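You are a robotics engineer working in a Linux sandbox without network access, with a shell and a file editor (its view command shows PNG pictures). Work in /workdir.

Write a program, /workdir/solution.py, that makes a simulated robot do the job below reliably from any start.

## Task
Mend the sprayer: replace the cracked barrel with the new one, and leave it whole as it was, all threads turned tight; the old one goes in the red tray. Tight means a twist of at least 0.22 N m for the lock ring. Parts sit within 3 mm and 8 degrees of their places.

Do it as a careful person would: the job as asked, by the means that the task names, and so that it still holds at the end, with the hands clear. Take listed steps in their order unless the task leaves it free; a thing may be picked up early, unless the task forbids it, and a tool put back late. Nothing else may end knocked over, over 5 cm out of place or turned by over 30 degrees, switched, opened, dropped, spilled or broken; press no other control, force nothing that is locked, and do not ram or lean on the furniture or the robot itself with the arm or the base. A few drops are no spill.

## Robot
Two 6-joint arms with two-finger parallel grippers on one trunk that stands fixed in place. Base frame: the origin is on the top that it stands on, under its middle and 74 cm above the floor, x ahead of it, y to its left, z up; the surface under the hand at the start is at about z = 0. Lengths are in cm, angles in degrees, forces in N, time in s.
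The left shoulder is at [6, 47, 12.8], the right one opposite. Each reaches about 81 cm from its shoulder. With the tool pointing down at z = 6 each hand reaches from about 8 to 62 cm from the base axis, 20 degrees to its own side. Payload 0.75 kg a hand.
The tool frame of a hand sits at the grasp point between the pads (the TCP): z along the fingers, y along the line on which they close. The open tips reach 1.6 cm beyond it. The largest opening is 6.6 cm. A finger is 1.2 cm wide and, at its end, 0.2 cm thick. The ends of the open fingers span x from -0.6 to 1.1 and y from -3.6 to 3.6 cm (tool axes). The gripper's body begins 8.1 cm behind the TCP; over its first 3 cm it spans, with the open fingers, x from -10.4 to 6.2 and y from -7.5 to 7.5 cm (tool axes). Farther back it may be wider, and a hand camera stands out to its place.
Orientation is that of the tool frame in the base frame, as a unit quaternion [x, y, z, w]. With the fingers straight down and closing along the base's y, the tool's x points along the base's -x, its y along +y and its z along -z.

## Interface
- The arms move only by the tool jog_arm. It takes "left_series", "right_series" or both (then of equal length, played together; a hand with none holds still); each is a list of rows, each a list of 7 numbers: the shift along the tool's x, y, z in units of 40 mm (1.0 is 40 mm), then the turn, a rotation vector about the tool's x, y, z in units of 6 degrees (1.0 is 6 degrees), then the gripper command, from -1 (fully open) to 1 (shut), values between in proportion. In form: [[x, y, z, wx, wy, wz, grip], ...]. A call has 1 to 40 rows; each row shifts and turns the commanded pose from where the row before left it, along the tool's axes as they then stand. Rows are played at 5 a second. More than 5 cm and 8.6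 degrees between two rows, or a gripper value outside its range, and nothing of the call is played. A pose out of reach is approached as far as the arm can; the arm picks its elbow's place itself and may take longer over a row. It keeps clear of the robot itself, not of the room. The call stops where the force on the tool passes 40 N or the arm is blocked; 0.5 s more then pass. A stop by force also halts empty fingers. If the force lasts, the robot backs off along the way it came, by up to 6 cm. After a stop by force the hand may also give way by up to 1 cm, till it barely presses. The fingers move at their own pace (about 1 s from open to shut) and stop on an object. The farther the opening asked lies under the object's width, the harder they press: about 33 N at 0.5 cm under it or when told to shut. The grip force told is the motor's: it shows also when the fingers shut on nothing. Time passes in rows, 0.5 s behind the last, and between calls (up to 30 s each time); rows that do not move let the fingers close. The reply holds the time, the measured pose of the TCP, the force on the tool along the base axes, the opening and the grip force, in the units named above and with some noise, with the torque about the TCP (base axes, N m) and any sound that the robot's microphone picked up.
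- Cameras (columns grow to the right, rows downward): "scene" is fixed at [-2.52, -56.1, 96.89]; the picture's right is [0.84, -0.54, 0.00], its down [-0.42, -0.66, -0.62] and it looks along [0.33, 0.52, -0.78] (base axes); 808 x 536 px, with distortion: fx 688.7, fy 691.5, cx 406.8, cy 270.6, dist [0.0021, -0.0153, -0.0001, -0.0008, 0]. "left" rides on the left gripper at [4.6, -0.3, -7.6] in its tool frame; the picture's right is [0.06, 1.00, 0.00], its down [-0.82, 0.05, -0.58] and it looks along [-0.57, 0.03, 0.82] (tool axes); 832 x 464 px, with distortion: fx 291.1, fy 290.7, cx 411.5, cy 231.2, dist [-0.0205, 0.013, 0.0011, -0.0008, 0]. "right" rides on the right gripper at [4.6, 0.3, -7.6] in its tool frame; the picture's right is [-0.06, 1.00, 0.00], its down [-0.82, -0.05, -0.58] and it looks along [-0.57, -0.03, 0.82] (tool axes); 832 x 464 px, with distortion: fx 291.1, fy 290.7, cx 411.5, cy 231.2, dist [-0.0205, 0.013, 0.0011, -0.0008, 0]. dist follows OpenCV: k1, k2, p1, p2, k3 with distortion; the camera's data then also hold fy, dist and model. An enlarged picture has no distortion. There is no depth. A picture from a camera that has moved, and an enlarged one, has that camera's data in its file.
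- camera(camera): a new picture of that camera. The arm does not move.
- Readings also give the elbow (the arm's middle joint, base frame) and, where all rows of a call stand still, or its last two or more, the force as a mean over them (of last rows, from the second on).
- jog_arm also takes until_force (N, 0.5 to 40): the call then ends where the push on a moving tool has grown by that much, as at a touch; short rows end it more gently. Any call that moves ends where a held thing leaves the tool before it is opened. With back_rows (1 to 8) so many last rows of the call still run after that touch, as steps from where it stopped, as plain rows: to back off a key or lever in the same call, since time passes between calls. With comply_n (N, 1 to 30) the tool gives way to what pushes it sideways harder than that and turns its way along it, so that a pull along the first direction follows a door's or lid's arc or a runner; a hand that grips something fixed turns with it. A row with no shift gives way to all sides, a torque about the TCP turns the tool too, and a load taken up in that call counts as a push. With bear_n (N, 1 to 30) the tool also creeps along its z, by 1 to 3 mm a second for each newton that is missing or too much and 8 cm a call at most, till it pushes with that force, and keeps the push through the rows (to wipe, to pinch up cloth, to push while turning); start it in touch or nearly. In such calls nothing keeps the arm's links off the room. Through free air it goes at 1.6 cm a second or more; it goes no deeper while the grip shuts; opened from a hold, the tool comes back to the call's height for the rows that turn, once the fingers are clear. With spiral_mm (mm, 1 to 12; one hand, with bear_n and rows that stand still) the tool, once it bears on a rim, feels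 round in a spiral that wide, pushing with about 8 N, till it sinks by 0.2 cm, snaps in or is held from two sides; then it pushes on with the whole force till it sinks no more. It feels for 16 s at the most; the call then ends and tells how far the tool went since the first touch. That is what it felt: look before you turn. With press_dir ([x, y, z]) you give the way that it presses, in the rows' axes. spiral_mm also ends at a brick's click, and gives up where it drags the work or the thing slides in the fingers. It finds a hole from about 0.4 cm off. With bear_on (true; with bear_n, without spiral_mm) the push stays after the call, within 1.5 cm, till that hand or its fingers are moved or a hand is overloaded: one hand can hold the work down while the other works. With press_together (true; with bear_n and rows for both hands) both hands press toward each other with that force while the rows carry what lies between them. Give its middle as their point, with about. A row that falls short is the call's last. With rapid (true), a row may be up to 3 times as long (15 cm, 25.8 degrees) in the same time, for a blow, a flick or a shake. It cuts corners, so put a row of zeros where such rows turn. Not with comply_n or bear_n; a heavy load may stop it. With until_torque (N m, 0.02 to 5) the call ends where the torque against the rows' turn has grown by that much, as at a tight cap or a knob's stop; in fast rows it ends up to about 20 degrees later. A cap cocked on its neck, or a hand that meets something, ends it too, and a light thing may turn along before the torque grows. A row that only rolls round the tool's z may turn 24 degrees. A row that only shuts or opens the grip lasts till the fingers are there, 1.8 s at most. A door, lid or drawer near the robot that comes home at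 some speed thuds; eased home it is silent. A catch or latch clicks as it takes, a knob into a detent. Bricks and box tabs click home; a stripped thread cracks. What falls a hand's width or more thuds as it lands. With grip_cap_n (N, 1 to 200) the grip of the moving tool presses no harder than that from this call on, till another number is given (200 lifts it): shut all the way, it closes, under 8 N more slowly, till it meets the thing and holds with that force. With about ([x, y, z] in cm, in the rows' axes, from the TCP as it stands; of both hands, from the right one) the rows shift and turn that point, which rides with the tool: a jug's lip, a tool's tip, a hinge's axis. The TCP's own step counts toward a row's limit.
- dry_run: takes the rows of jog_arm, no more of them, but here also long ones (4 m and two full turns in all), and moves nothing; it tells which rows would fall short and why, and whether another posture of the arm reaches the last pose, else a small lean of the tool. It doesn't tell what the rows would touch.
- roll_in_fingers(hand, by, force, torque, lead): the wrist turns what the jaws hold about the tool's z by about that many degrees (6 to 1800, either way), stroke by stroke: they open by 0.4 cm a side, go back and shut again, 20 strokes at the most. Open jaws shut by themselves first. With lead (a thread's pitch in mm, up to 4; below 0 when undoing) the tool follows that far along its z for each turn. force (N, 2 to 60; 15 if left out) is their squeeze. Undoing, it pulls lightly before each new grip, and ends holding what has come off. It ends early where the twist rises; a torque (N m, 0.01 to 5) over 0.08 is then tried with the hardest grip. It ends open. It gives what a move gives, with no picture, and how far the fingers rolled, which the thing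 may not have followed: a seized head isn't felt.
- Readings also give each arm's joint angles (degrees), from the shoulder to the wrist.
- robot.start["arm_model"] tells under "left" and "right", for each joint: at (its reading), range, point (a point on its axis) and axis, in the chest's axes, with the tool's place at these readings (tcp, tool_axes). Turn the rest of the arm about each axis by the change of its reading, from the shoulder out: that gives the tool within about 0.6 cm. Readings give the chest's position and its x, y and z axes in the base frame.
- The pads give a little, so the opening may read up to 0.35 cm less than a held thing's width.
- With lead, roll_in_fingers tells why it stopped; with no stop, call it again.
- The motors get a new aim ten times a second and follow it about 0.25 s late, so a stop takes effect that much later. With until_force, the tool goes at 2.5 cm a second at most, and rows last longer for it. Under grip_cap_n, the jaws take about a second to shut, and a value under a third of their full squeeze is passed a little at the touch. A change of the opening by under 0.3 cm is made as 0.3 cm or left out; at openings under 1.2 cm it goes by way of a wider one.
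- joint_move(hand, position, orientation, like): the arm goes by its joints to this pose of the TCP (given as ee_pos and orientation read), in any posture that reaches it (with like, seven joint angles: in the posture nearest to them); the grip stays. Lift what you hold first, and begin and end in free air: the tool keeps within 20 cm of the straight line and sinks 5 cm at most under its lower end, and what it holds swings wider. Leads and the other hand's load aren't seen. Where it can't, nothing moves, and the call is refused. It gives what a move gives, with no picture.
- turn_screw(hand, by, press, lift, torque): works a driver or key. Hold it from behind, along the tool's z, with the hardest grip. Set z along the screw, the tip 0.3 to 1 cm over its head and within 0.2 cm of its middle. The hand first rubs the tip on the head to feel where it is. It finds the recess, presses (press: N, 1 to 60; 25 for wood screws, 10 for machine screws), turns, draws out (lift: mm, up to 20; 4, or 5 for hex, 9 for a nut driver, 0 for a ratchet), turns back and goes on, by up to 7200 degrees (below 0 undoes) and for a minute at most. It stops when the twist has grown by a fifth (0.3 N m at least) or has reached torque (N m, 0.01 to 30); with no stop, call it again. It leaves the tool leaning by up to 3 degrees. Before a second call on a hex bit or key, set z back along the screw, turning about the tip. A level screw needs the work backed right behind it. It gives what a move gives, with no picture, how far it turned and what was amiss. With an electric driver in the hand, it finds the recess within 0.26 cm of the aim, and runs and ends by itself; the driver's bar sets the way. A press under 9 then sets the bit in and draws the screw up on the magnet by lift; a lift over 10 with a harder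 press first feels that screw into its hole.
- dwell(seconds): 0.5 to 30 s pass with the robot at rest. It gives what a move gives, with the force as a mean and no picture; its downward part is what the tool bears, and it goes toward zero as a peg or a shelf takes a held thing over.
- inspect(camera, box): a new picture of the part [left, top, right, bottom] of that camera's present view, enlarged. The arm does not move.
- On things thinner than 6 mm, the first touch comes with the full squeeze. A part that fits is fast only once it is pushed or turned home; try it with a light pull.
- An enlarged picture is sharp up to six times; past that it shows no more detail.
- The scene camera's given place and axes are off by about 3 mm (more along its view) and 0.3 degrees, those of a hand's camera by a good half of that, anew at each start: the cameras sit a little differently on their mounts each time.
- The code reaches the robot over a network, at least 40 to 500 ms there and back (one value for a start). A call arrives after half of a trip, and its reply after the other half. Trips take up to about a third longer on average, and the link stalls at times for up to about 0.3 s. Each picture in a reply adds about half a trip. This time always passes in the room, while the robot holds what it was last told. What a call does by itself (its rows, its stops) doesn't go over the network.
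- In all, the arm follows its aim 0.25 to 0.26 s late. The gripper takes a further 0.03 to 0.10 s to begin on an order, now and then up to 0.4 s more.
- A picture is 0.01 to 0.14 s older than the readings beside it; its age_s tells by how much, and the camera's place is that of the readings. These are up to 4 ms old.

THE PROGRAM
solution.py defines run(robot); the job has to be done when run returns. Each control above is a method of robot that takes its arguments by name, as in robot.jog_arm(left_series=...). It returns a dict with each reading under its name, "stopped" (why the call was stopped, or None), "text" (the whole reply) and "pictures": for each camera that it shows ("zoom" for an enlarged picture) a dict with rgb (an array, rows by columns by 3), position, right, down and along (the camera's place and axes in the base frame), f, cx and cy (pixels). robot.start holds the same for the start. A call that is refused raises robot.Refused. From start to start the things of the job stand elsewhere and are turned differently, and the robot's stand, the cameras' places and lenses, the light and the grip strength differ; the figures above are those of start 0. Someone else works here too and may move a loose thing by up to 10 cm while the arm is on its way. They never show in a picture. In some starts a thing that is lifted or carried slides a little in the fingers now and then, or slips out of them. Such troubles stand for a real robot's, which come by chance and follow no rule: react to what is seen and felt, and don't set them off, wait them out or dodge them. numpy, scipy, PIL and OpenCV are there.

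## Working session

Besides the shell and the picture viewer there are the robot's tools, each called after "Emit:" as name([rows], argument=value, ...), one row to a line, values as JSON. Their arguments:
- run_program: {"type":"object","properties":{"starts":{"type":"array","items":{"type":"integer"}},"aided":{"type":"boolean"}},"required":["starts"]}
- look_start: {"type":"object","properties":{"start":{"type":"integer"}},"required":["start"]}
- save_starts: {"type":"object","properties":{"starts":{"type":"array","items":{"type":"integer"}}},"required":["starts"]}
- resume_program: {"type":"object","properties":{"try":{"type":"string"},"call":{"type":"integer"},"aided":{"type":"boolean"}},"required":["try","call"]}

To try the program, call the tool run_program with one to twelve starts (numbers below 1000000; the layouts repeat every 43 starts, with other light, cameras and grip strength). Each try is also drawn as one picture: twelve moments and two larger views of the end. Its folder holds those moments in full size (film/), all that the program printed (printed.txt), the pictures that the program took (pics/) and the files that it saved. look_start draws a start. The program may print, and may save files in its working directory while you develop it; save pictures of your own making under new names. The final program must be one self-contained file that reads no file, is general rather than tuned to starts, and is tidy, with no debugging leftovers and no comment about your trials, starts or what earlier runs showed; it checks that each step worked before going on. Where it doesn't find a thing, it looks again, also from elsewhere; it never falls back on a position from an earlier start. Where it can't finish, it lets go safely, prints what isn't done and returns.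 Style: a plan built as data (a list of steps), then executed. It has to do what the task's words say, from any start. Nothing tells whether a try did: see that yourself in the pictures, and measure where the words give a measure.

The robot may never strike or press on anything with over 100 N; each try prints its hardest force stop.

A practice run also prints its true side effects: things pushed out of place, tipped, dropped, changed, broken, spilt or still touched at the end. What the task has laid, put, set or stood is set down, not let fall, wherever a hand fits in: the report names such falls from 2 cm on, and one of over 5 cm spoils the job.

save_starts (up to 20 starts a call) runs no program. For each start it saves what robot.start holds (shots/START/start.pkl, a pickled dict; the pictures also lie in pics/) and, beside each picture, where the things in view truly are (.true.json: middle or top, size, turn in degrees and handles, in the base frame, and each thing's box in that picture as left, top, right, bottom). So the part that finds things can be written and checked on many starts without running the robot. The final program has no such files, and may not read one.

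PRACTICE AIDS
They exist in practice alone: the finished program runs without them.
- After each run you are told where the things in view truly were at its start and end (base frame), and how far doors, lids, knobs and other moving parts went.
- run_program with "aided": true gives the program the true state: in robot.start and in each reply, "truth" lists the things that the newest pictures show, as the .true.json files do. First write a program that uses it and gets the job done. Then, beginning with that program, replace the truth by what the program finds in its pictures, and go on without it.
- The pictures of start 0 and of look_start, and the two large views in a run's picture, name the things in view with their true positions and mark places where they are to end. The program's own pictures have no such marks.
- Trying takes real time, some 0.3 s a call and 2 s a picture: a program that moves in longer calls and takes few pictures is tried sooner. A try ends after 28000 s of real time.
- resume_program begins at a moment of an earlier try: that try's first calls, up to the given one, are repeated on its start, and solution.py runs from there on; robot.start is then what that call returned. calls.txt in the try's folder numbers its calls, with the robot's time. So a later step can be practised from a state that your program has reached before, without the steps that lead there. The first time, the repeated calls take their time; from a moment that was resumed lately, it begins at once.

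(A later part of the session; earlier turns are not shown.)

```bash
cd /workdir; awk '/STEP 7/,/STEP 8/' runs/043_start222/trace.txt | grep -v "errors \|open [LR]\|locate sprayer" | cut -c1-175 | sed -n '10,100p'; awk '/STEP 12/,0' runs/043_start225/trace.txt | grep -v "errors \|settle\|bear L\|open [LR]\|locate sprayer" | cut -c1-175 | sed -n 10,42p
```

```text
146  365.8    eases_to 15.90 0.10
148  371.7     bear L [4.00 4.00] 3.97 [19.95  9.23 22.5 ] w2.76 F[-2.7  6.9 -7. ] tw-0.02 q6 4.7
149  376.1     bear L [4.00 3.95] 4.29 [20.11  9.23 26.79] w2.76 F[-4.6  9.9 -8.5] tw-0.01 q6 4.6
150  378.0     bear L [4.00 1.26] 1.21 [20.14  9.21 28.  ] w2.76 F[-4.  11.1 -8.6] tw0.02 q6 4.6
151  379.3   put_in_tray L
153  383.5        NOTE jog_arm ['heard: thud']
154  385.4     shut L [200] None [26.84 15.02 28.73] w0.00 F[-2.4  2.7 -2.4] tw-0.01 q6 2.7
154  385.4     TROUBLE dropped
154  385.4  PRINT put the cracked barrel in the red tray: dropped
154  385.4  recover
155  387.5  === STEP 7 put the cracked barrel in the red tray real 732 s
155  387.5  discard cracked barrel
155  387.5   look_for cracked barrel
155  387.5    hold_sprayer
156  388.9    travel L <[20.05  9.38 28.64] y106 t179.6> off [-0.27  0.48  0.55] 0.9 q [-70.   8.  67.   0. 103.   4.]
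157  388.9    spot cracked barrel None q0.33 h7.28 t3; q0.36 h8.05 t6; q0.36 h8.73 t6; q0.37 h9.44 t2; q0.34 h10.26 t2; q0.21 h11.06 t2; q0.23 h11.86 t3; q0.23 h12.76 t5; q0.3
157  388.9    find cracked barrel
158  392.0     travel L <[20.16 25.22 21.  ] y123 t180.0> off [ 0.13 -0.54 -0.09] 0.4 q [-57. -18. 112.  -0.  86.   0.]
159  392.0      hunt cracked barrel q0.86 s0.84 <[21.38 21.92  1.28] y126 t89.4> 1.5s
159  392.0     locate cracked barrel m0.77 q0.91 s0.83 [18.24 26.21  1.44] y126.1 t87.5 TRUE [17.8, 26.1, 1.8] y-135 t87
159  392.0   keep_in_tray cracked barrel
159  392.0     find red tray
160  396.7      travel L <[23.13 38.28 21.  ] y153 t180.0> off [0.03 0.14 0.07] 0.6 q [-26. -32. 123.  -0.  89.   1.]
161  396.7      locate red tray m0.98 q0.98 s1.00 [33.94 32.88  0.77] y124.7 t3.4 TRUE [33.4, 33.0, 1.2] y-55 t0
161  396.7     find cracked barrel
162  399.3      travel L <[12.15 36.55 21.  ] y120 t180.0> off [ 0.03 -0.05  0.02] 0.5 q [-59. -47. 130.  -0.  96.  -0.]
163  399.3      locate cracked barrel m0.95 q0.95 s1.00 [18.22 25.98  1.54] y126.1 t86.4 TRUE [17.8, 26.1, 1.8] y-135 t87
163  399.3    in tray False [ 3.28 16.86  1.97]
163  399.3    take_for cracked barrel <bound method Job.place_in_tray of <<run_path>.Job object at 0x7f2a8d9a1e80>>
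163  399.3     pick_up L cracked barrel <[21.34 21.7   1.2 ] y126 t86.4> <[-0.66  0.    5.97] y180 t115.0>
164  405.8      travel L <[16.34 28.55  8.76] y-54 t158.6> off [-0.13  0.2   0.1 ] 0.4 q [-65. -37. 153.   6.  44. 166.]
165  405.8      locate cracked barrel m0.84 q0.87 s0.97 [18.36 26.05  1.91] y126.3 t86.5 TRUE [17.8, 26.1, 1.8] y-135 t87
167  410.4      settle L 1 calls off [-0.    0.   -0.02] 0.3
168  410.4      locate cracked barrel m0.85 q0.86 s1.00 [18.31 26.11  1.7 ] y126.0 t86.8 TRUE [17.8, 26.1, 1.8] y-135 t87
170  414.5         NOTE jog_arm ["left hand out of reach, approached as far as the arm can: row 2 (row 2: the arm would meet the robot's body; short by 0.5 cm and 0.0 degrees)
171  415.6         NOTE jog_arm ["left hand out of reach, approached as far as the arm can: row 2 (row 2: the arm would meet the robot's body; short by 0.5 cm and 0.0 degrees)
172  416.6         NOTE jog_arm ["left hand out of reach, approached as far as the arm can: row 2 (row 2: the arm would meet the robot's body; short by 0.5 cm and 0.0 degrees)
173  417.7         NOTE jog_arm ["left hand out of reach, approached as far as the arm can: row 2 (row 2: the arm would meet the robot's body; short by 0.5 cm and 0.0 degrees)
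173  417.7      settle L 4 calls off [-0.23  0.3   0.86] 0.5
174  419.2      shut L [200] None [17.75 26.96  3.25] w2.76 F[ 3.6 -3.   4.8] tw0.06 q6 164.9
175  421.0    put_in_tray L
176  429.8     travel L <[31.26 29.6  11.94] y-175 t115.0> off [ 0.14 -0.26  0.68] 1.0 q [ -69.  -10.  149.   84.   61. -134.]
177  429.8      hunt red tray q0.00 s0.00 <[0. 0. 0.] y0 t0.0> 0.0s
177  429.8     locate red tray m0.62 q0.98 s0.24 [33.67 34.06  0.92] y116.7 t3.0 TRUE [33.4, 33.0, 1.2] y-55 t0
177  429.8     find red tray [L]
178  434.6      travel L <[23.23 38.29 21.  ] y153 t180.0> off [-0.14  0.09 -0.65] 1.3 q [-27. -31. 123.   0.  89.  -0.]
179  434.6       hunt red tray q0.00 s0.00 <[0. 0. 0.] y0 t0.0> 0.9s
179  434.6      locate red tray m0.56 q0.99 s0.17 [34.02 32.7   0.61] y123.9 t2.7 TRUE [33.4, 33.0, 1.2] y-55 t0
180  438.8      travel L <[22.92 28.16 21.  ] y-157 t180.0> off [-0.06  0.25  0.38] 0.7 q [-48. -21. 114.   0.  86. -71.]
181  438.8       hunt red tray q0.00 s0.00 <[0. 0. 0.] y0 t0.0> 0.8s
181  438.8      locate red tray m0.52 q0.97 s0.14 [34.69 32.95 -0.22] y126.8 t7.0 TRUE [33.4, 33.0, 1.2] y-55 t0
182  444.0      travel L <[31.2  44.57 21.  ] y103 t180.0> off [ 0.11 -0.36  0.23] 0.7 q [ -6. -20. 113.  -0.  86.  71.]
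183  444.0       hunt red tray q0.33 s0.43 <[31.78 55.43 -0.  ] y114 t0.1> 0.8s
183  444.0      locate red tray m0.60 q0.97 s0.22 [33.9  33.3   0.79] y124.1 t4.3 TRUE [33.4, 33.0, 1.2] y-55 t0
184  444.0      locate red tray m0.96 q0.97 s1.00 [34.8  32.08  0.41] y126.5 t4.5 TRUE [33.4, 33.0, 1.2] y-55 t0
185  448.3      travel L <[24.15 37.6  21.  ] y153 t180.0> off [ 0.16 -0.05 -0.1 ] 0.2 q [-27. -29. 121.   0.  88.   0.]
186  448.3       hunt red tray q0.00 s0.00 <[0. 0. 0.] y0 t0.0> 0.6s
186  448.3      locate red tray m0.62 q0.99 s0.23 [33.94 32.89  0.8 ] y124.2 t1.2 TRUE [33.4, 33.0, 1.2] y-55 t0
187  452.1      travel L <[23.72 27.46 21.  ] y-157 t180.0> off [-0.34  0.32 -0.17] 0.4 q [-48. -18. 113.   0.  86. -71.]
188  452.1       hunt red tray q0.00 s0.00 <[0. 0. 0.] y0 t0.0> 0.9s
188  452.1      locate red tray m0.52 q1.00 s0.13 [35.98 32.23 -0.12] y113.4 t7.4 TRUE [33.4, 33.0, 1.2] y-55 t0
189  457.6      travel L <[32.18 43.79 21.  ] y103 t180.0> off [-0.09 -0.36 -0.13] 0.6 q [ -7. -18. 112.  -0.  86.  70.]
190  457.6       hunt red tray q0.04 s0.27 <[26.67 52.77 -0.02] y30 t0.0> 1.2s
190  457.6      locate red tray m0.59 q0.88 s0.29 [33.7  33.52  2.24] y124.3 t1.8 TRUE [33.4, 33.0, 1.2] y-55 t0
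191  463.5      travel L <[22.91 10.87 21.  ] y115 t180.0> off [ 0.2   0.26 -0.11] 0.8 q [-65.   8.  84.   1.  89.   0.]
192  463.5       hunt red tray q0.25 s0.35 <[16.   19.25  0.  ] y117 t0.5> 0.5s
192  463.5      locate red tray m0.15 q0.25 s0.35 [16.   19.24  1.2 ] y116.6 t0.5 TRUE [33.4, 33.0, 1.2] y-55 t0
193  467.3      travel L <[20.71  0.87 21.  ] y108 t180.0> off [ 0.23 -0.03  0.05] 0.5 q [-72.  27.  55.   0.  98.  -0.]
194  467.3       hunt red tray q0.03 s0.24 <[15.24  9.92 -0.  ] y142 t0.4> 0.7s
194  467.3      locate red tray m0.02 q0.03 s0.24 [15.25  9.91  1.2 ] y142.4 t0.4 TRUE [33.4, 33.0, 1.2] y-55 t0
195  472.4      travel L <[19.71 32.67 21.  ] y134 t180.0> off [-0.11 -0.25 -0.13] 1.1 q [-47. -31. 122.  -0.  88.   0.]
196  472.4      locate red tray m0.69 q0.83 s0.43 [34.71 33.11  0.06] y124.1 t0.9 TRUE [33.4, 33.0, 1.2] y-55 t0
197  477.2     travel L <[38.4  34.49 11.24] y94 t115.0> off [-0.08 -0.01  0.1 ] 0.1 q [ 10.   9. 127. -68.  76. 135.]
198  477.2      hunt red tray q0.00 s0.00 <[0. 0. 0.] y0 t0.0> 0.0s
198  477.2     locate red tray m0.53 q0.95 s0.17 [33.11 32.11  0.42] y127.0 t2.1 TRUE [33.4, 33.0, 1.2] y-55 t0
198  477.2     find red tray [L]
199  481.9      travel L <[23.91 38.33 21.  ] y154 t180.0> off [-0.1   0.09 -0.61] 1.3 q [-25. -30. 123.  -1.  88.   0.]
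200  481.9       hunt red tray q0.00 s0.00 <[0. 0. 0.] y0 t0.0> 0.8s
200  481.9      locate red tray m0.59 q1.00 s0.20 [33.98 32.79  0.69] y124.0 t1.0 TRUE [33.4, 33.0, 1.2] y-55 t0
201  485.9      travel L <[23.77 28.19 21.  ] y-156 t180.0> off [-0.12  0.3   0.17] 0.5 q [-47. -19. 113.   0.  86. -71.]
202  485.9       hunt red tray q0.38 s0.58 <[37.41 25.31  0.34] y114 t1.7> 0.8s
202  485.9      locate red tray m0.58 q1.00 s0.18 [34.83 32.98 -0.76] y126.5 t6.7 TRUE [33.4, 33.0, 1.2] y-55 t0
203  491.3      travel L <[31.77 44.74 21.  ] y104 t180.0> off [ 0.15 -0.2   0.11] 0.8 q [ -5. -19. 113.  -1.  86.  71.]
204  491.3       hunt red tray q0.00 s0.00 <[0. 0. 0.] y0 t0.0> 1.0s
204  491.3      locate red tray m0.54 q0.99 s0.15 [33.98 33.2   0.61] y124.4 t5.2 TRUE [33.4, 33.0, 1.2] y-55 t0
205  491.3      locate red tray m0.96 q0.97 s1.00 [35.43 31.36 -0.26] y126.4 t4.4 TRUE [33.4, 33.0, 1.2] y-55 t0
206  495.9      travel L <[24.84 36.99 21.  ] y152 t180.0> off [ 0.23 -0.08  0.05] 0.2 q [-28. -27. 119.   0.  88.   0.]
207  495.9       hunt red tray q0.00 s0.00 <[0. 0. 0.] y0 t0.0> 0.7s
207  495.9      locate red tray m0.65 q1.00 s0.26 [33.92 32.97  0.89] y124.5 t1.2 TRUE [33.4, 33.0, 1.2] y-55 t0
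208  499.7      travel L <[24.31 26.86 21.  ] y-158 t180.0> off [-0.35  0.39 -0.17] 0.6 q [-48. -17. 112.   0.  86. -70.]
209  499.7       hunt red tray q0.00 s0.00 <[0. 0. 0.] y0 t0.0> 1.3s
296  519.9    shut L [10] None [34.03 10.8   2.51] w4.60 F[-2.1  0.8  2.4] tw0.04 q6 8.0
297  521.7   insert dosing cup
299  525.7        NOTE jog_arm ['heard: thud, thud']
300  527.5     shut L [200] None [27.72 18.92 28.15] w0.00 F[ 1.2 -2.7 -2.5] tw0.03 q6 7.5
300  527.5     TROUBLE dropped
300  527.5  PRINT put on the dosing cup: dropped
300  527.5  recover
301  529.0      NOTE jog_arm ['heard: thud']
301  529.0  === STEP 12 put on the dosing cup real 1059 s
301  529.0  install dosing cup
301  529.0   look_for dosing cup
301  529.0    find dosing cup
302  531.0        NOTE jog_arm ['heard: thud']
302  531.0     travel L <[20.29 28.54 21.  ] y128 t180.0> off [ 0.13 -0.12  0.55] 1.0 q [-52. -24. 116.   0.  87.   0.]
303  531.0      hunt dosing cup q0.70 s1.00 <[56.03  7.7   2.55] y125 t89.5> 1.7s
303  531.0     locate dosing cup m0.00 q0.00 s0.00 [0.   0.   2.05] y0.0 t0.0 TRUE [-65.6, -12.2, -71.7] y-21 t95
304  536.5     travel L <[15.65 19.52 21.  ] y178 t180.0> off [-0.19  0.41 -0.28] 0.5 q [-71. -13. 108.   0.  85. -69.]
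305  536.5      hunt dosing cup q0.86 s1.00 <[56.67  8.92  2.25] y-96 t92.9> 2.4s
305  536.5     locate dosing cup m0.00 q0.00 s0.00 [0.   0.   2.05] y0.0 t0.0 TRUE [-65.6, -12.2, -71.7] y-21 t95
306  543.6     travel L <[30.19 30.78 21.  ] y78 t180.0> off [-0.13 -0.35 -0.  ] 0.9 q [-34. -13. 107.  -1.  85.  68.]
307  543.6      hunt dosing cup q0.66 s1.00 <[52.71 25.68  2.41] y-89 t95.4> 2.3s
307  543.6     locate dosing cup m0.00 q0.00 s0.00 [0.   0.   2.05] y0.0 t0.0 TRUE [-65.6, -12.2, -71.7] y-21 t95
308  550.6     travel L <[29. 47. 33.] y180 t180.0> off [ 0.23  0.03 -0.39] 1.1 q [  1. -21.  92.  -1. 109.   1.]
309  550.6      hunt dosing cup q0.86 s1.00 <[52.8  26.04  2.29] y-83 t90.3> 2.1s
309  550.6     locate dosing cup m0.69 q0.89 s1.00 [52.68 28.29  2.15] y-82.6 t90.6 TRUE [-65.6, -12.2, -71.7] y-21 t95
310  556.4     travel L <[41.55 32.75 21.  ] y158 t180.0> off [-0.09  0.35  0.43] 0.8 q [-22.   4.  88.   1.  88.  -0.]
311  556.4      hunt dosing cup q0.70 s1.00 <[54.02 19.59  2.53] y126 t89.3> 0.9s
311  556.4     locate dosing cup m0.60 q0.77 s1.00 [52.47 27.25  2.37] y-87.7 t102.2 TRUE [-65.6, -12.2, -71.7] y-21 t95
312  561.5     travel L <[42.1  22.62 21.  ] y-152 t180.0> off [ 0.27  0.1  -0.01] 0.5 q [-34.  15.  73.   0.  91. -62.]
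313  561.5      hunt dosing cup q0.61 s1.00 <[54.6  22.7   2.37] y3 t91.9> 1.6s
313  561.5     locate dosing cup m0.46 q0.67 s1.00 [53.1  23.15  1.1 ] y97.1 t84.8 TRUE [-65.6, -12.2, -71.7] y-21 t95
314  569.0     travel L <[48.94 39.69 21.  ] y108 t180.0> off [ 0.02 -0.24  0.08] 0.3 q [-10.  15.  73.  -0.  92.  62.]
315  569.0      hunt dosing cup q0.80 s1.00 <[54.82 -0.03  2.54] y0 t93.8> 2.6s
```

```bash
cd /workdir; ls; ls dev; wc -l src/*.py
```

```text
dev
pics
runs
shots
solution.py
src
start0
tmp
tools_sheet.py
__pycache__
build.py
cam.py
cl.py
ds.py
ds2.py
dsl.py
e1.py
e2.py
e3.py
e4.py
e5.py
ed.py
exp_back.py
exp_drop.py
exp_slide.py
fits.py
kin.py
leaf.py
lib0.py
load.py
mock.py
r1.py
r10.py
r11.py
r12.py
r13.py
r14.py
r15.py
r16.py
r17.py
r18.py
r19.py
r2.py
r20.py
r21.py
r22.py
r23.py
r24.py
r25.py
r26.py
r27.py
r28.py
r29.py
r3.py
r30.py
r31.py
r32.py
r33.py
r34.py
r35.py
r36.py
r37.py
r38.py
r4.py
r41.py
r42.py
r43.py
r44.py
r5.py
r6.py
r7.py
r8.py
r9.py
show.py
st.py
t1.py
t10.py
t11.py
t12.py
t13.py
t14.py
t2.py
t20.py
t21.py
t22.py
t23.py
t24.py
t3.py
t4.py
t5.py
t6.py
t7.py
t8.py
t9.py
tail.py
tune.py
x20.py
x22.py
x26.py
x28.py
x29.py
x34.py
  118 src/a_geom.py
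   94 src/b_shapes.py
  145 src/c_parts.py
  209 src/d_vision.py
  144 src/e_kin.py
  173 src/f_bench.py
  180 src/g_arm.py
  234 src/h_rig.py
  167 src/i_handling.py
  209 src/j_sprayer.py
  369 src/k_job.py
 2042 total
```

```bash
cd /workdir; cat src/k_job.py
```

```text
# ---------------------------------------------------------------- the job

WIND, STROKE = 150, 280  # how far the wrist is wound back for a stroke of the ring, and the stroke
COCKED_BEFORE = 420  # a ring that binds before it has turned so far is cocked on its thread
TIGHT_TWIST, BINDING_TWIST = 0.33, 0.18  # N m, over the wrist's own friction
OVERHEAD = 29.0  # a height at which the fingers clear whatever may stand in the sprayer
ASIDES = [(0.25, 0, 0), (-0.25, 0, 0), (0, 0.3, 0), (0, -0.3, 0), (0.5, 0, 0), (-0.5, 0, 0), (0, 0, 0)]
ATTEMPTS = 6


class Job(Holding):
    """Taking the pump apart and putting it together, with the left hand from above.
    Each step begins with no part in hand, and may be begun again after a mishap."""

    wound = THREAD_TURN  # how far the lock ring is on its thread

    def seat_of(self, part):
        return part.seat + (part is RING) * THREAD_PITCH * np.clip(THREAD_TURN - self.wound, 0, THREAD_TURN) / 360

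    def in_line(self, height, wind=0):
        """A part's pose on the sprayer's axis. Unless the wrist is to be wound, it is always turned the same way
        to the sprayer, with the fingers square on a barrel's facets."""
        heading = bearing(self.work_place.p - self.left.shoulder)
        square = ((heading - self.work_place.yaw) // FACET + 0.5) * FACET
        return (self.sprayer @ Pose(height * UP)).turned(heading + wind - self.sprayer.yaw if wind else square)

    def load_height(self):
        return (self.sprayer.inverse() @ self.left.load_pose).p[2]

    def come_over(self, pose):
        """Bring the left hand over the sprayer and see that it stands square on its foot."""
        self.travel(self.left, pose)
        view = self.sight_sprayer(2.0)
        if self.sprayer.tilt > 1.5 or self.sprayer.p[2] > 0.35:
            self.stand_afresh()
            view = self.sight_sprayer(1.5)
        return view

    def grip_in_sprayer(self, part, wind=0):
        """Bring the open fingers down round a part that is in the sprayer, and shut them."""
        def goal():
            return self.in_line(self.bench.fitted[part], wind) @ grasp

        self.hold_sprayer()
        arm, top = self.left, max(height + each.height for each, height in self.bench.fitted.items())
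        grasp = part.grasp().shifted(-part.grasp().p * (1, 1, 0) * (part is RING))
        over = top + 2.4 - goal().p[2]
        arm.opening = OPEN
        self.come_over(goal().raised(over + 1.5))
        arm.move(goal().raised(over))
        self.sight_sprayer(0.8)
        arm.move(goal().raised(1.0))
        arm.settle(goal(), 0.2)
        height = self.bench.fitted.pop(part)  # if the fingers miss it, it has to be looked for
        self.close_on(arm, part, grasp)
        self.bench.fitted[part] = height

    def leave_in_sprayer(self, part, height):
        self.left.load, self.bench.fitted[part] = None, height
        self.left.open()
        self.left.move(self.left.pose.raised(min(5, OVERHEAD - self.left.pose.p[2])))

    def eases_to(self, height, slack, turns=8):
        """Creep along the sprayer's axis till the load's foot is within `slack` of a height. Where it binds,
        turn it to and fro, ever farther: a barrel enters the neck only with its facets in line."""
        def arrived():
            return sense * (height - self.load_height()) < slack

        arm, sense = self.left, np.sign(height - self.load_height())
        way = sense * self.sprayer.axis
        for _ in range(5):
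            arm.creep(way, abs(height - self.load_height()) + slack, 4.0)
            if arrived():
                return True
            if not any(arm.bear(4.0, 1.4, way, 4.0 * k * (-1) ** k) > 0.45 or arrived() for k in range(1, turns + 1)):
                break
        return False

    def lift_out(self, part):
        """Draw the gripped part up and out. If it is pulled sideways, its foot may catch under the neck:
        then it is let down a little and tried again from another side."""
        arm, start = self.left, self.left.pose
        arm.load = part
        self.bench.fitted.pop(part, None)
        for aside in ASIDES:
            if self.load_height() > part.mouth or self.eases_to(part.mouth + 0.1, 0.1, turns=2):
                return arm.move(arm.pose.raised(max(part.mouth + 2.5 - self.load_height(), 0)))
            arm.creep(-self.sprayer.axis, 1.2, 4.0)
            arm.settle(start.raised(arm.pose.p[2] - start.p[2]).shifted(self.sprayer.R @ aside), 0.1)
        self.eases_to(self.seat_of(part), 0.55, turns=2)
        self.leave_in_sprayer(part, self.load_height())
        self.spot_in_sprayer(self.sight_sprayer(1.5), part)
        raise Trouble(f"the {part.name} sticks in the sprayer")

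    def spot_in_sprayer(self, view, part):
        """Note at what height a view shows a part in the sprayer: in its seat, caught above it, or not there."""
        self.bench.fitted.pop(part, None)
        fits, seat = [], self.seat_of(part)
        for height in np.arange(seat, part.mouth + 0.5, 0.8):
            guess = self.sprayer @ Pose(height * UP)
            fit = fit_outline(view, part.shape, guess, guess(part.middle), (0.2, 0.3, 3, 0.1), 0.6, self.bench.placed())
            middle = self.sprayer.inverse()(fit.pose(part.middle)) - part.middle
            if fit.quality > 0.7 and length(middle[:2]) < 0.8:
                seated = abs(middle[2] - seat) < 0.3 + 0.035 * part.height and fit.pose.tilt < part.askew
                fits.append((fit.quality + 0.1 * seated, seat if seated else middle[2]))
        if fits:
            self.bench.fitted[part] = max(fits)[1]
            self.bench.lost.pop(part, None)
        else:
            self.bench.lost.setdefault(part, on_table(self.sprayer))

    def look_for(self, part):
        """Find a part that has got away: it has fallen into the sprayer, or else onto the table."""
        if part not in self.bench.fitted and part not in self.bench.places:
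            if length((self.bench.lost.get(part, self.sprayer).p - self.sprayer.p)[:2]) < 9:
                self.hold_sprayer()
                self.spot_in_sprayer(self.come_over(self.in_line(part.mouth + 2) @ part.grasp()), part)
            if part not in self.bench.fitted:
                self.find(part)

    def draw_out(self, part):
        self.grip_in_sprayer(part)
        self.lift_out(part)

    def remove(self, part):
        self.look_for(part)
        if part in self.bench.fitted:
            self.draw_out(part)
            self.park(self.left)

    def turn_ring(self, angle, rate, **options):
        """Returns whether a stop on torque came."""
        start = self.left.posture[5]
        try:
            return self.left.roll(angle, rate, **options)
        finally:
            self.wound += self.left.posture[5] - start
            self.bench.fitted[RING] = self.seat_of(RING)

    def wind_back(self, sense):
        self.left.roll(-sense * WIND - self.left.posture[5])

    def ring_comes_off(self):
        """Lift the gripped ring a little and see whether it comes by itself. If not, let it down again."""
        arm, start = self.left, self.left.pose
        arm.load, height = RING, self.bench.fitted.pop(RING)
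        arm.move(start.raised(1.8).turned(STROKE - 2 * WIND), CREEP)
        self.check_hold(arm, self.sight_sprayer(1.5), free=False)
        if self.load_height() > height + 0.6:
            return True
        arm.move(Pose(start.p, arm.pose.R), CREEP)
        return False

    def unscrew(self):
        self.look_for(RING)
        while RING in self.bench.fitted:
            if self.wound < -3 * STROKE:
                self.wound = 0
                raise Trouble("the lock ring doesn't come off")
            self.grip_in_sprayer(RING, -WIND)
            self.turn_ring(-30, 3.0)
            self.turn_ring(30 - STROKE, 14.0)
            if self.wound < -60 and self.ring_comes_off():
                self.lift_out(RING)
                return self.park(self.left)
            self.leave_in_sprayer(RING, self.seat_of(RING))
            self.wind_back(-1)

    def place_in_tray(self, arm, part, hold):
        """Where in the tray an arm can best stand a part: (rating, pose)."""
        cases = list(itertools.product((0, -1.5, 1.5), (0, -3.5, 3.5), range(0, 360, 30)))
        places = [self.bench.places[TRAY] @ standing(*case, TRAY_FLOOR) for case in cases]
        return self.ways_down(arm, part, hold, places, [0.2 * length(case[:2]) for case in cases], into=TRAY)

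    def put_in_tray(self, arm):
        for _ in range(3):
            tray = self.bench.places[TRAY]
            rating, place = self.place_in_tray(arm, arm.load, arm.hold)
            if not np.isfinite(rating):
                break
            self.travel(arm, (place @ arm.hold.inverse()).raised(6))
            view = self.watch(arm, TRAY, 3.0)
            if not view:
                self.find(TRAY, [arm])
            elif length((self.bench.places[TRAY].p - tray.p)[:2]) < 2:
                self.check_hold(arm, view)
                return self.set_down(arm, place.shifted((self.bench.places[TRAY].p - tray.p) * (1, 1, 0)))
        raise Trouble(f"the {arm.side} hand doesn't get to the tray")

    def is_in_tray(self, part):
        self.find(TRAY)
        self.find(part)
        middle = self.bench.places[TRAY].inverse()(self.bench.places[part](part.middle))
        return (np.abs(middle) < (3.8, 6.3, 6.8)).all()

    def keep_in_tray(self, part):
        for _ in range(3):
            if self.is_in_tray(part):
                return
            self.put_in_tray(self.take_for(part, self.place_in_tray))
        raise Trouble(f"the {part.name} doesn't stay in the tray")

    def discard(self, part):
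        self.look_for(part)
        if part in self.bench.fitted:
            self.draw_out(part)
            self.put_in_tray(self.left)
        self.keep_in_tray(part)

    def insert(self, part):
        """Line the load up with the sprayer's axis and lower it till it bears on its seat.
        Where it lands higher, try again a little aside."""
        def goal(height):
            return self.in_line(height).shifted(aside) @ arm.hold.inverse()

        arm, seat = self.left, self.seat_of(part)
        for count in range(5):
            aside = spin(137 * count) @ (0.06 * count, 0, 0)
            self.check_hold(arm, self.come_over(goal(part.mouth + 2.5)))
            arm.settle(goal(part.mouth + 1.8), 0.3)
            self.check_hold(arm, self.sight_sprayer(0.6))
            arm.settle(goal(part.gate + 0.9), 0.13)
            if self.eases_to(seat, 0.55):
                return self.leave_in_sprayer(part, seat)
            self.lift_out(part)
        raise Trouble(f"the {part.name} doesn't go in")

    def take_from_table(self, part):
        self.bring(part)
        self.hold_sprayer()
        rating, *way = best_way(self.grasps(self.left, part, [0]))
        if not np.isfinite(rating):
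            self.let_go_of_sprayer()
            raise Trouble(f"the right hand is in the way of the {part.name}")
        self.pick_up(self.left, part, *way)

    def install(self, part):
        self.look_for(part)
        if part not in self.bench.fitted:
            self.take_from_table(part)
        elif self.bench.fitted[part] != self.seat_of(part):
            self.draw_out(part)
        else:
            return
        self.insert(part)
        self.spot_in_sprayer(self.sight_sprayer(0.8), part)
        if self.bench.fitted.get(part) != self.seat_of(part):
            raise Trouble(f"the {part.name} isn't in its seat")

    def resists(self, twist):
        """Turn the ring on by single degrees to see whether its twist rises so far."""
        for _ in range(35):
            self.turn_ring(1.0, 1.0)
            if self.left.twist > twist:
                return True
        return False

    def tightening_stroke(self, frictions):
        """Turn the ring on, pressing it onto its thread at first, later slowly.
        Returns whether it has come to a stop."""
        arm = self.left
        while arm.posture[5] < STROKE - WIND - 10:
            early, left = self.wound < COCKED_BEFORE, STROKE - WIND - arm.posture[5]
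            if early:
                stopped = self.turn_ring(min(left, 70), 10.0, until_torque=0.14, bear_n=3.0)
            else:
                stopped = self.turn_ring(min(left, 45), 3.0, until_torque=0.12)
            friction = np.median(frictions) if frictions else 0.1
            if not stopped and arm.twist < friction + 0.15:
                frictions.append(arm.twist)
            elif self.resists(friction + (BINDING_TWIST if early else TIGHT_TWIST)):
                return True
        return False

    def tighten(self):
        self.install(RING)
        self.wound, frictions = max(self.wound, 0), []
        while self.wound < THREAD_TURN + 2 * STROKE:
            self.grip_in_sprayer(RING, WIND)
            stopped = self.tightening_stroke(frictions)
            self.leave_in_sprayer(RING, self.seat_of(RING))
            if stopped and self.wound > COCKED_BEFORE:
                return
            if stopped:
                break
            self.wind_back(1)
        self.wound = min(self.wound, THREAD_TURN)
        self.unscrew()
        raise Trouble("the lock ring didn't run true on its thread")

    def hand_back(self):
        """Slide the sprayer back with its cup on. If the cup is jolted off, the next attempt puts it on again."""
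        self.install(CUP)
        self.put_sprayer_back()
        self.spot_in_sprayer(self.find(SPRAYER, [self.right]), CUP)
        if abs(self.bench.fitted.get(CUP, 0) - CUP.seat) > 0.5:
            raise Trouble("the dosing cup has come off")

    def recover(self):
        """After a mishap: let the sprayer down, set down a part that is still in hand, draw empty fingers back."""
        if self.right.load is SPRAYER and self.right.pose.gap(self.steadying)[0] > 2:
            self.right.move(self.steadying)
        for arm in self.arms:
            over_sprayer = arm is self.left and self.work_place and length((arm.pose.p - self.sprayer.p)[:2]) < 5
            if arm.holds_part:
                if over_sprayer:
                    self.lift_out(arm.load)
                arm.move(arm.pose.raised(max(3 - arm.load_pose.p[2], 0)))
                self.overlook()
                self.park(arm, haste=0.1)
            elif arm.load is not SPRAYER or not arm.grips(HANDLE_WIDTH):
                if isinstance(arm.load, Part):
                    self.bench.lost[arm.load] = arm.load_pose
                arm.load = None
                arm.open()
                if over_sprayer or arm.pose.p[2] < 21:
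                    arm.move(arm.pose.backed(OVERHEAD - arm.pose.p[2] if over_sprayer else 5))
        if self.right.load is not SPRAYER:
            self.find(SPRAYER)

    def give_up(self):
        for step in (self.recover, self.let_go_of_sprayer, self.stand_clear):
            try:
                step()
            except Exception as trouble:
                print("while letting go:", trouble)


PLAN = [
    ("look over the table", Job.survey),
    ("choose a place to work", Job.choose_work_place),
    ("bring the new barrel within reach", Job.bring, NEW_BARREL),
    ("slide the sprayer there and steady it", Job.hold_sprayer),
    ("take off the dosing cup", Job.remove, CUP),
    ("take out the plunger", Job.remove, PLUNGER),
    ("unscrew the lock ring", Job.unscrew),
    ("put the cracked barrel in the red tray", Job.discard, OLD_BARREL),
    ("put in the new barrel", Job.install, NEW_BARREL),
    ("put on the lock ring", Job.install, RING),
    ("turn the lock ring tight", Job.tighten),
    ("put in the plunger", Job.install, PLUNGER),
    ("put on the dosing cup", Job.install, CUP),
    ("slide the sprayer back and see that it is whole", Job.hand_back),
    ("see that the cracked barrel is still in the tray", Job.keep_in_tray, OLD_BARREL),
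    ("take the hands clear", Job.stand_clear),
]


def carry_out(job, steps):
    for index, (name, action, *arguments) in enumerate(steps):
        for attempt in range(ATTEMPTS):
            try:
                if attempt:
                    job.recover()
                action(job, *arguments)
                break
            except Exception as trouble:
                print(f"{name}: {trouble}")
        else:
            job.give_up()
            print("not done:", "; ".join(step[0] for step in steps[index:]))
            return
        print("done:", name)


def run(robot):
    carry_out(Job(robot), PLAN)
```

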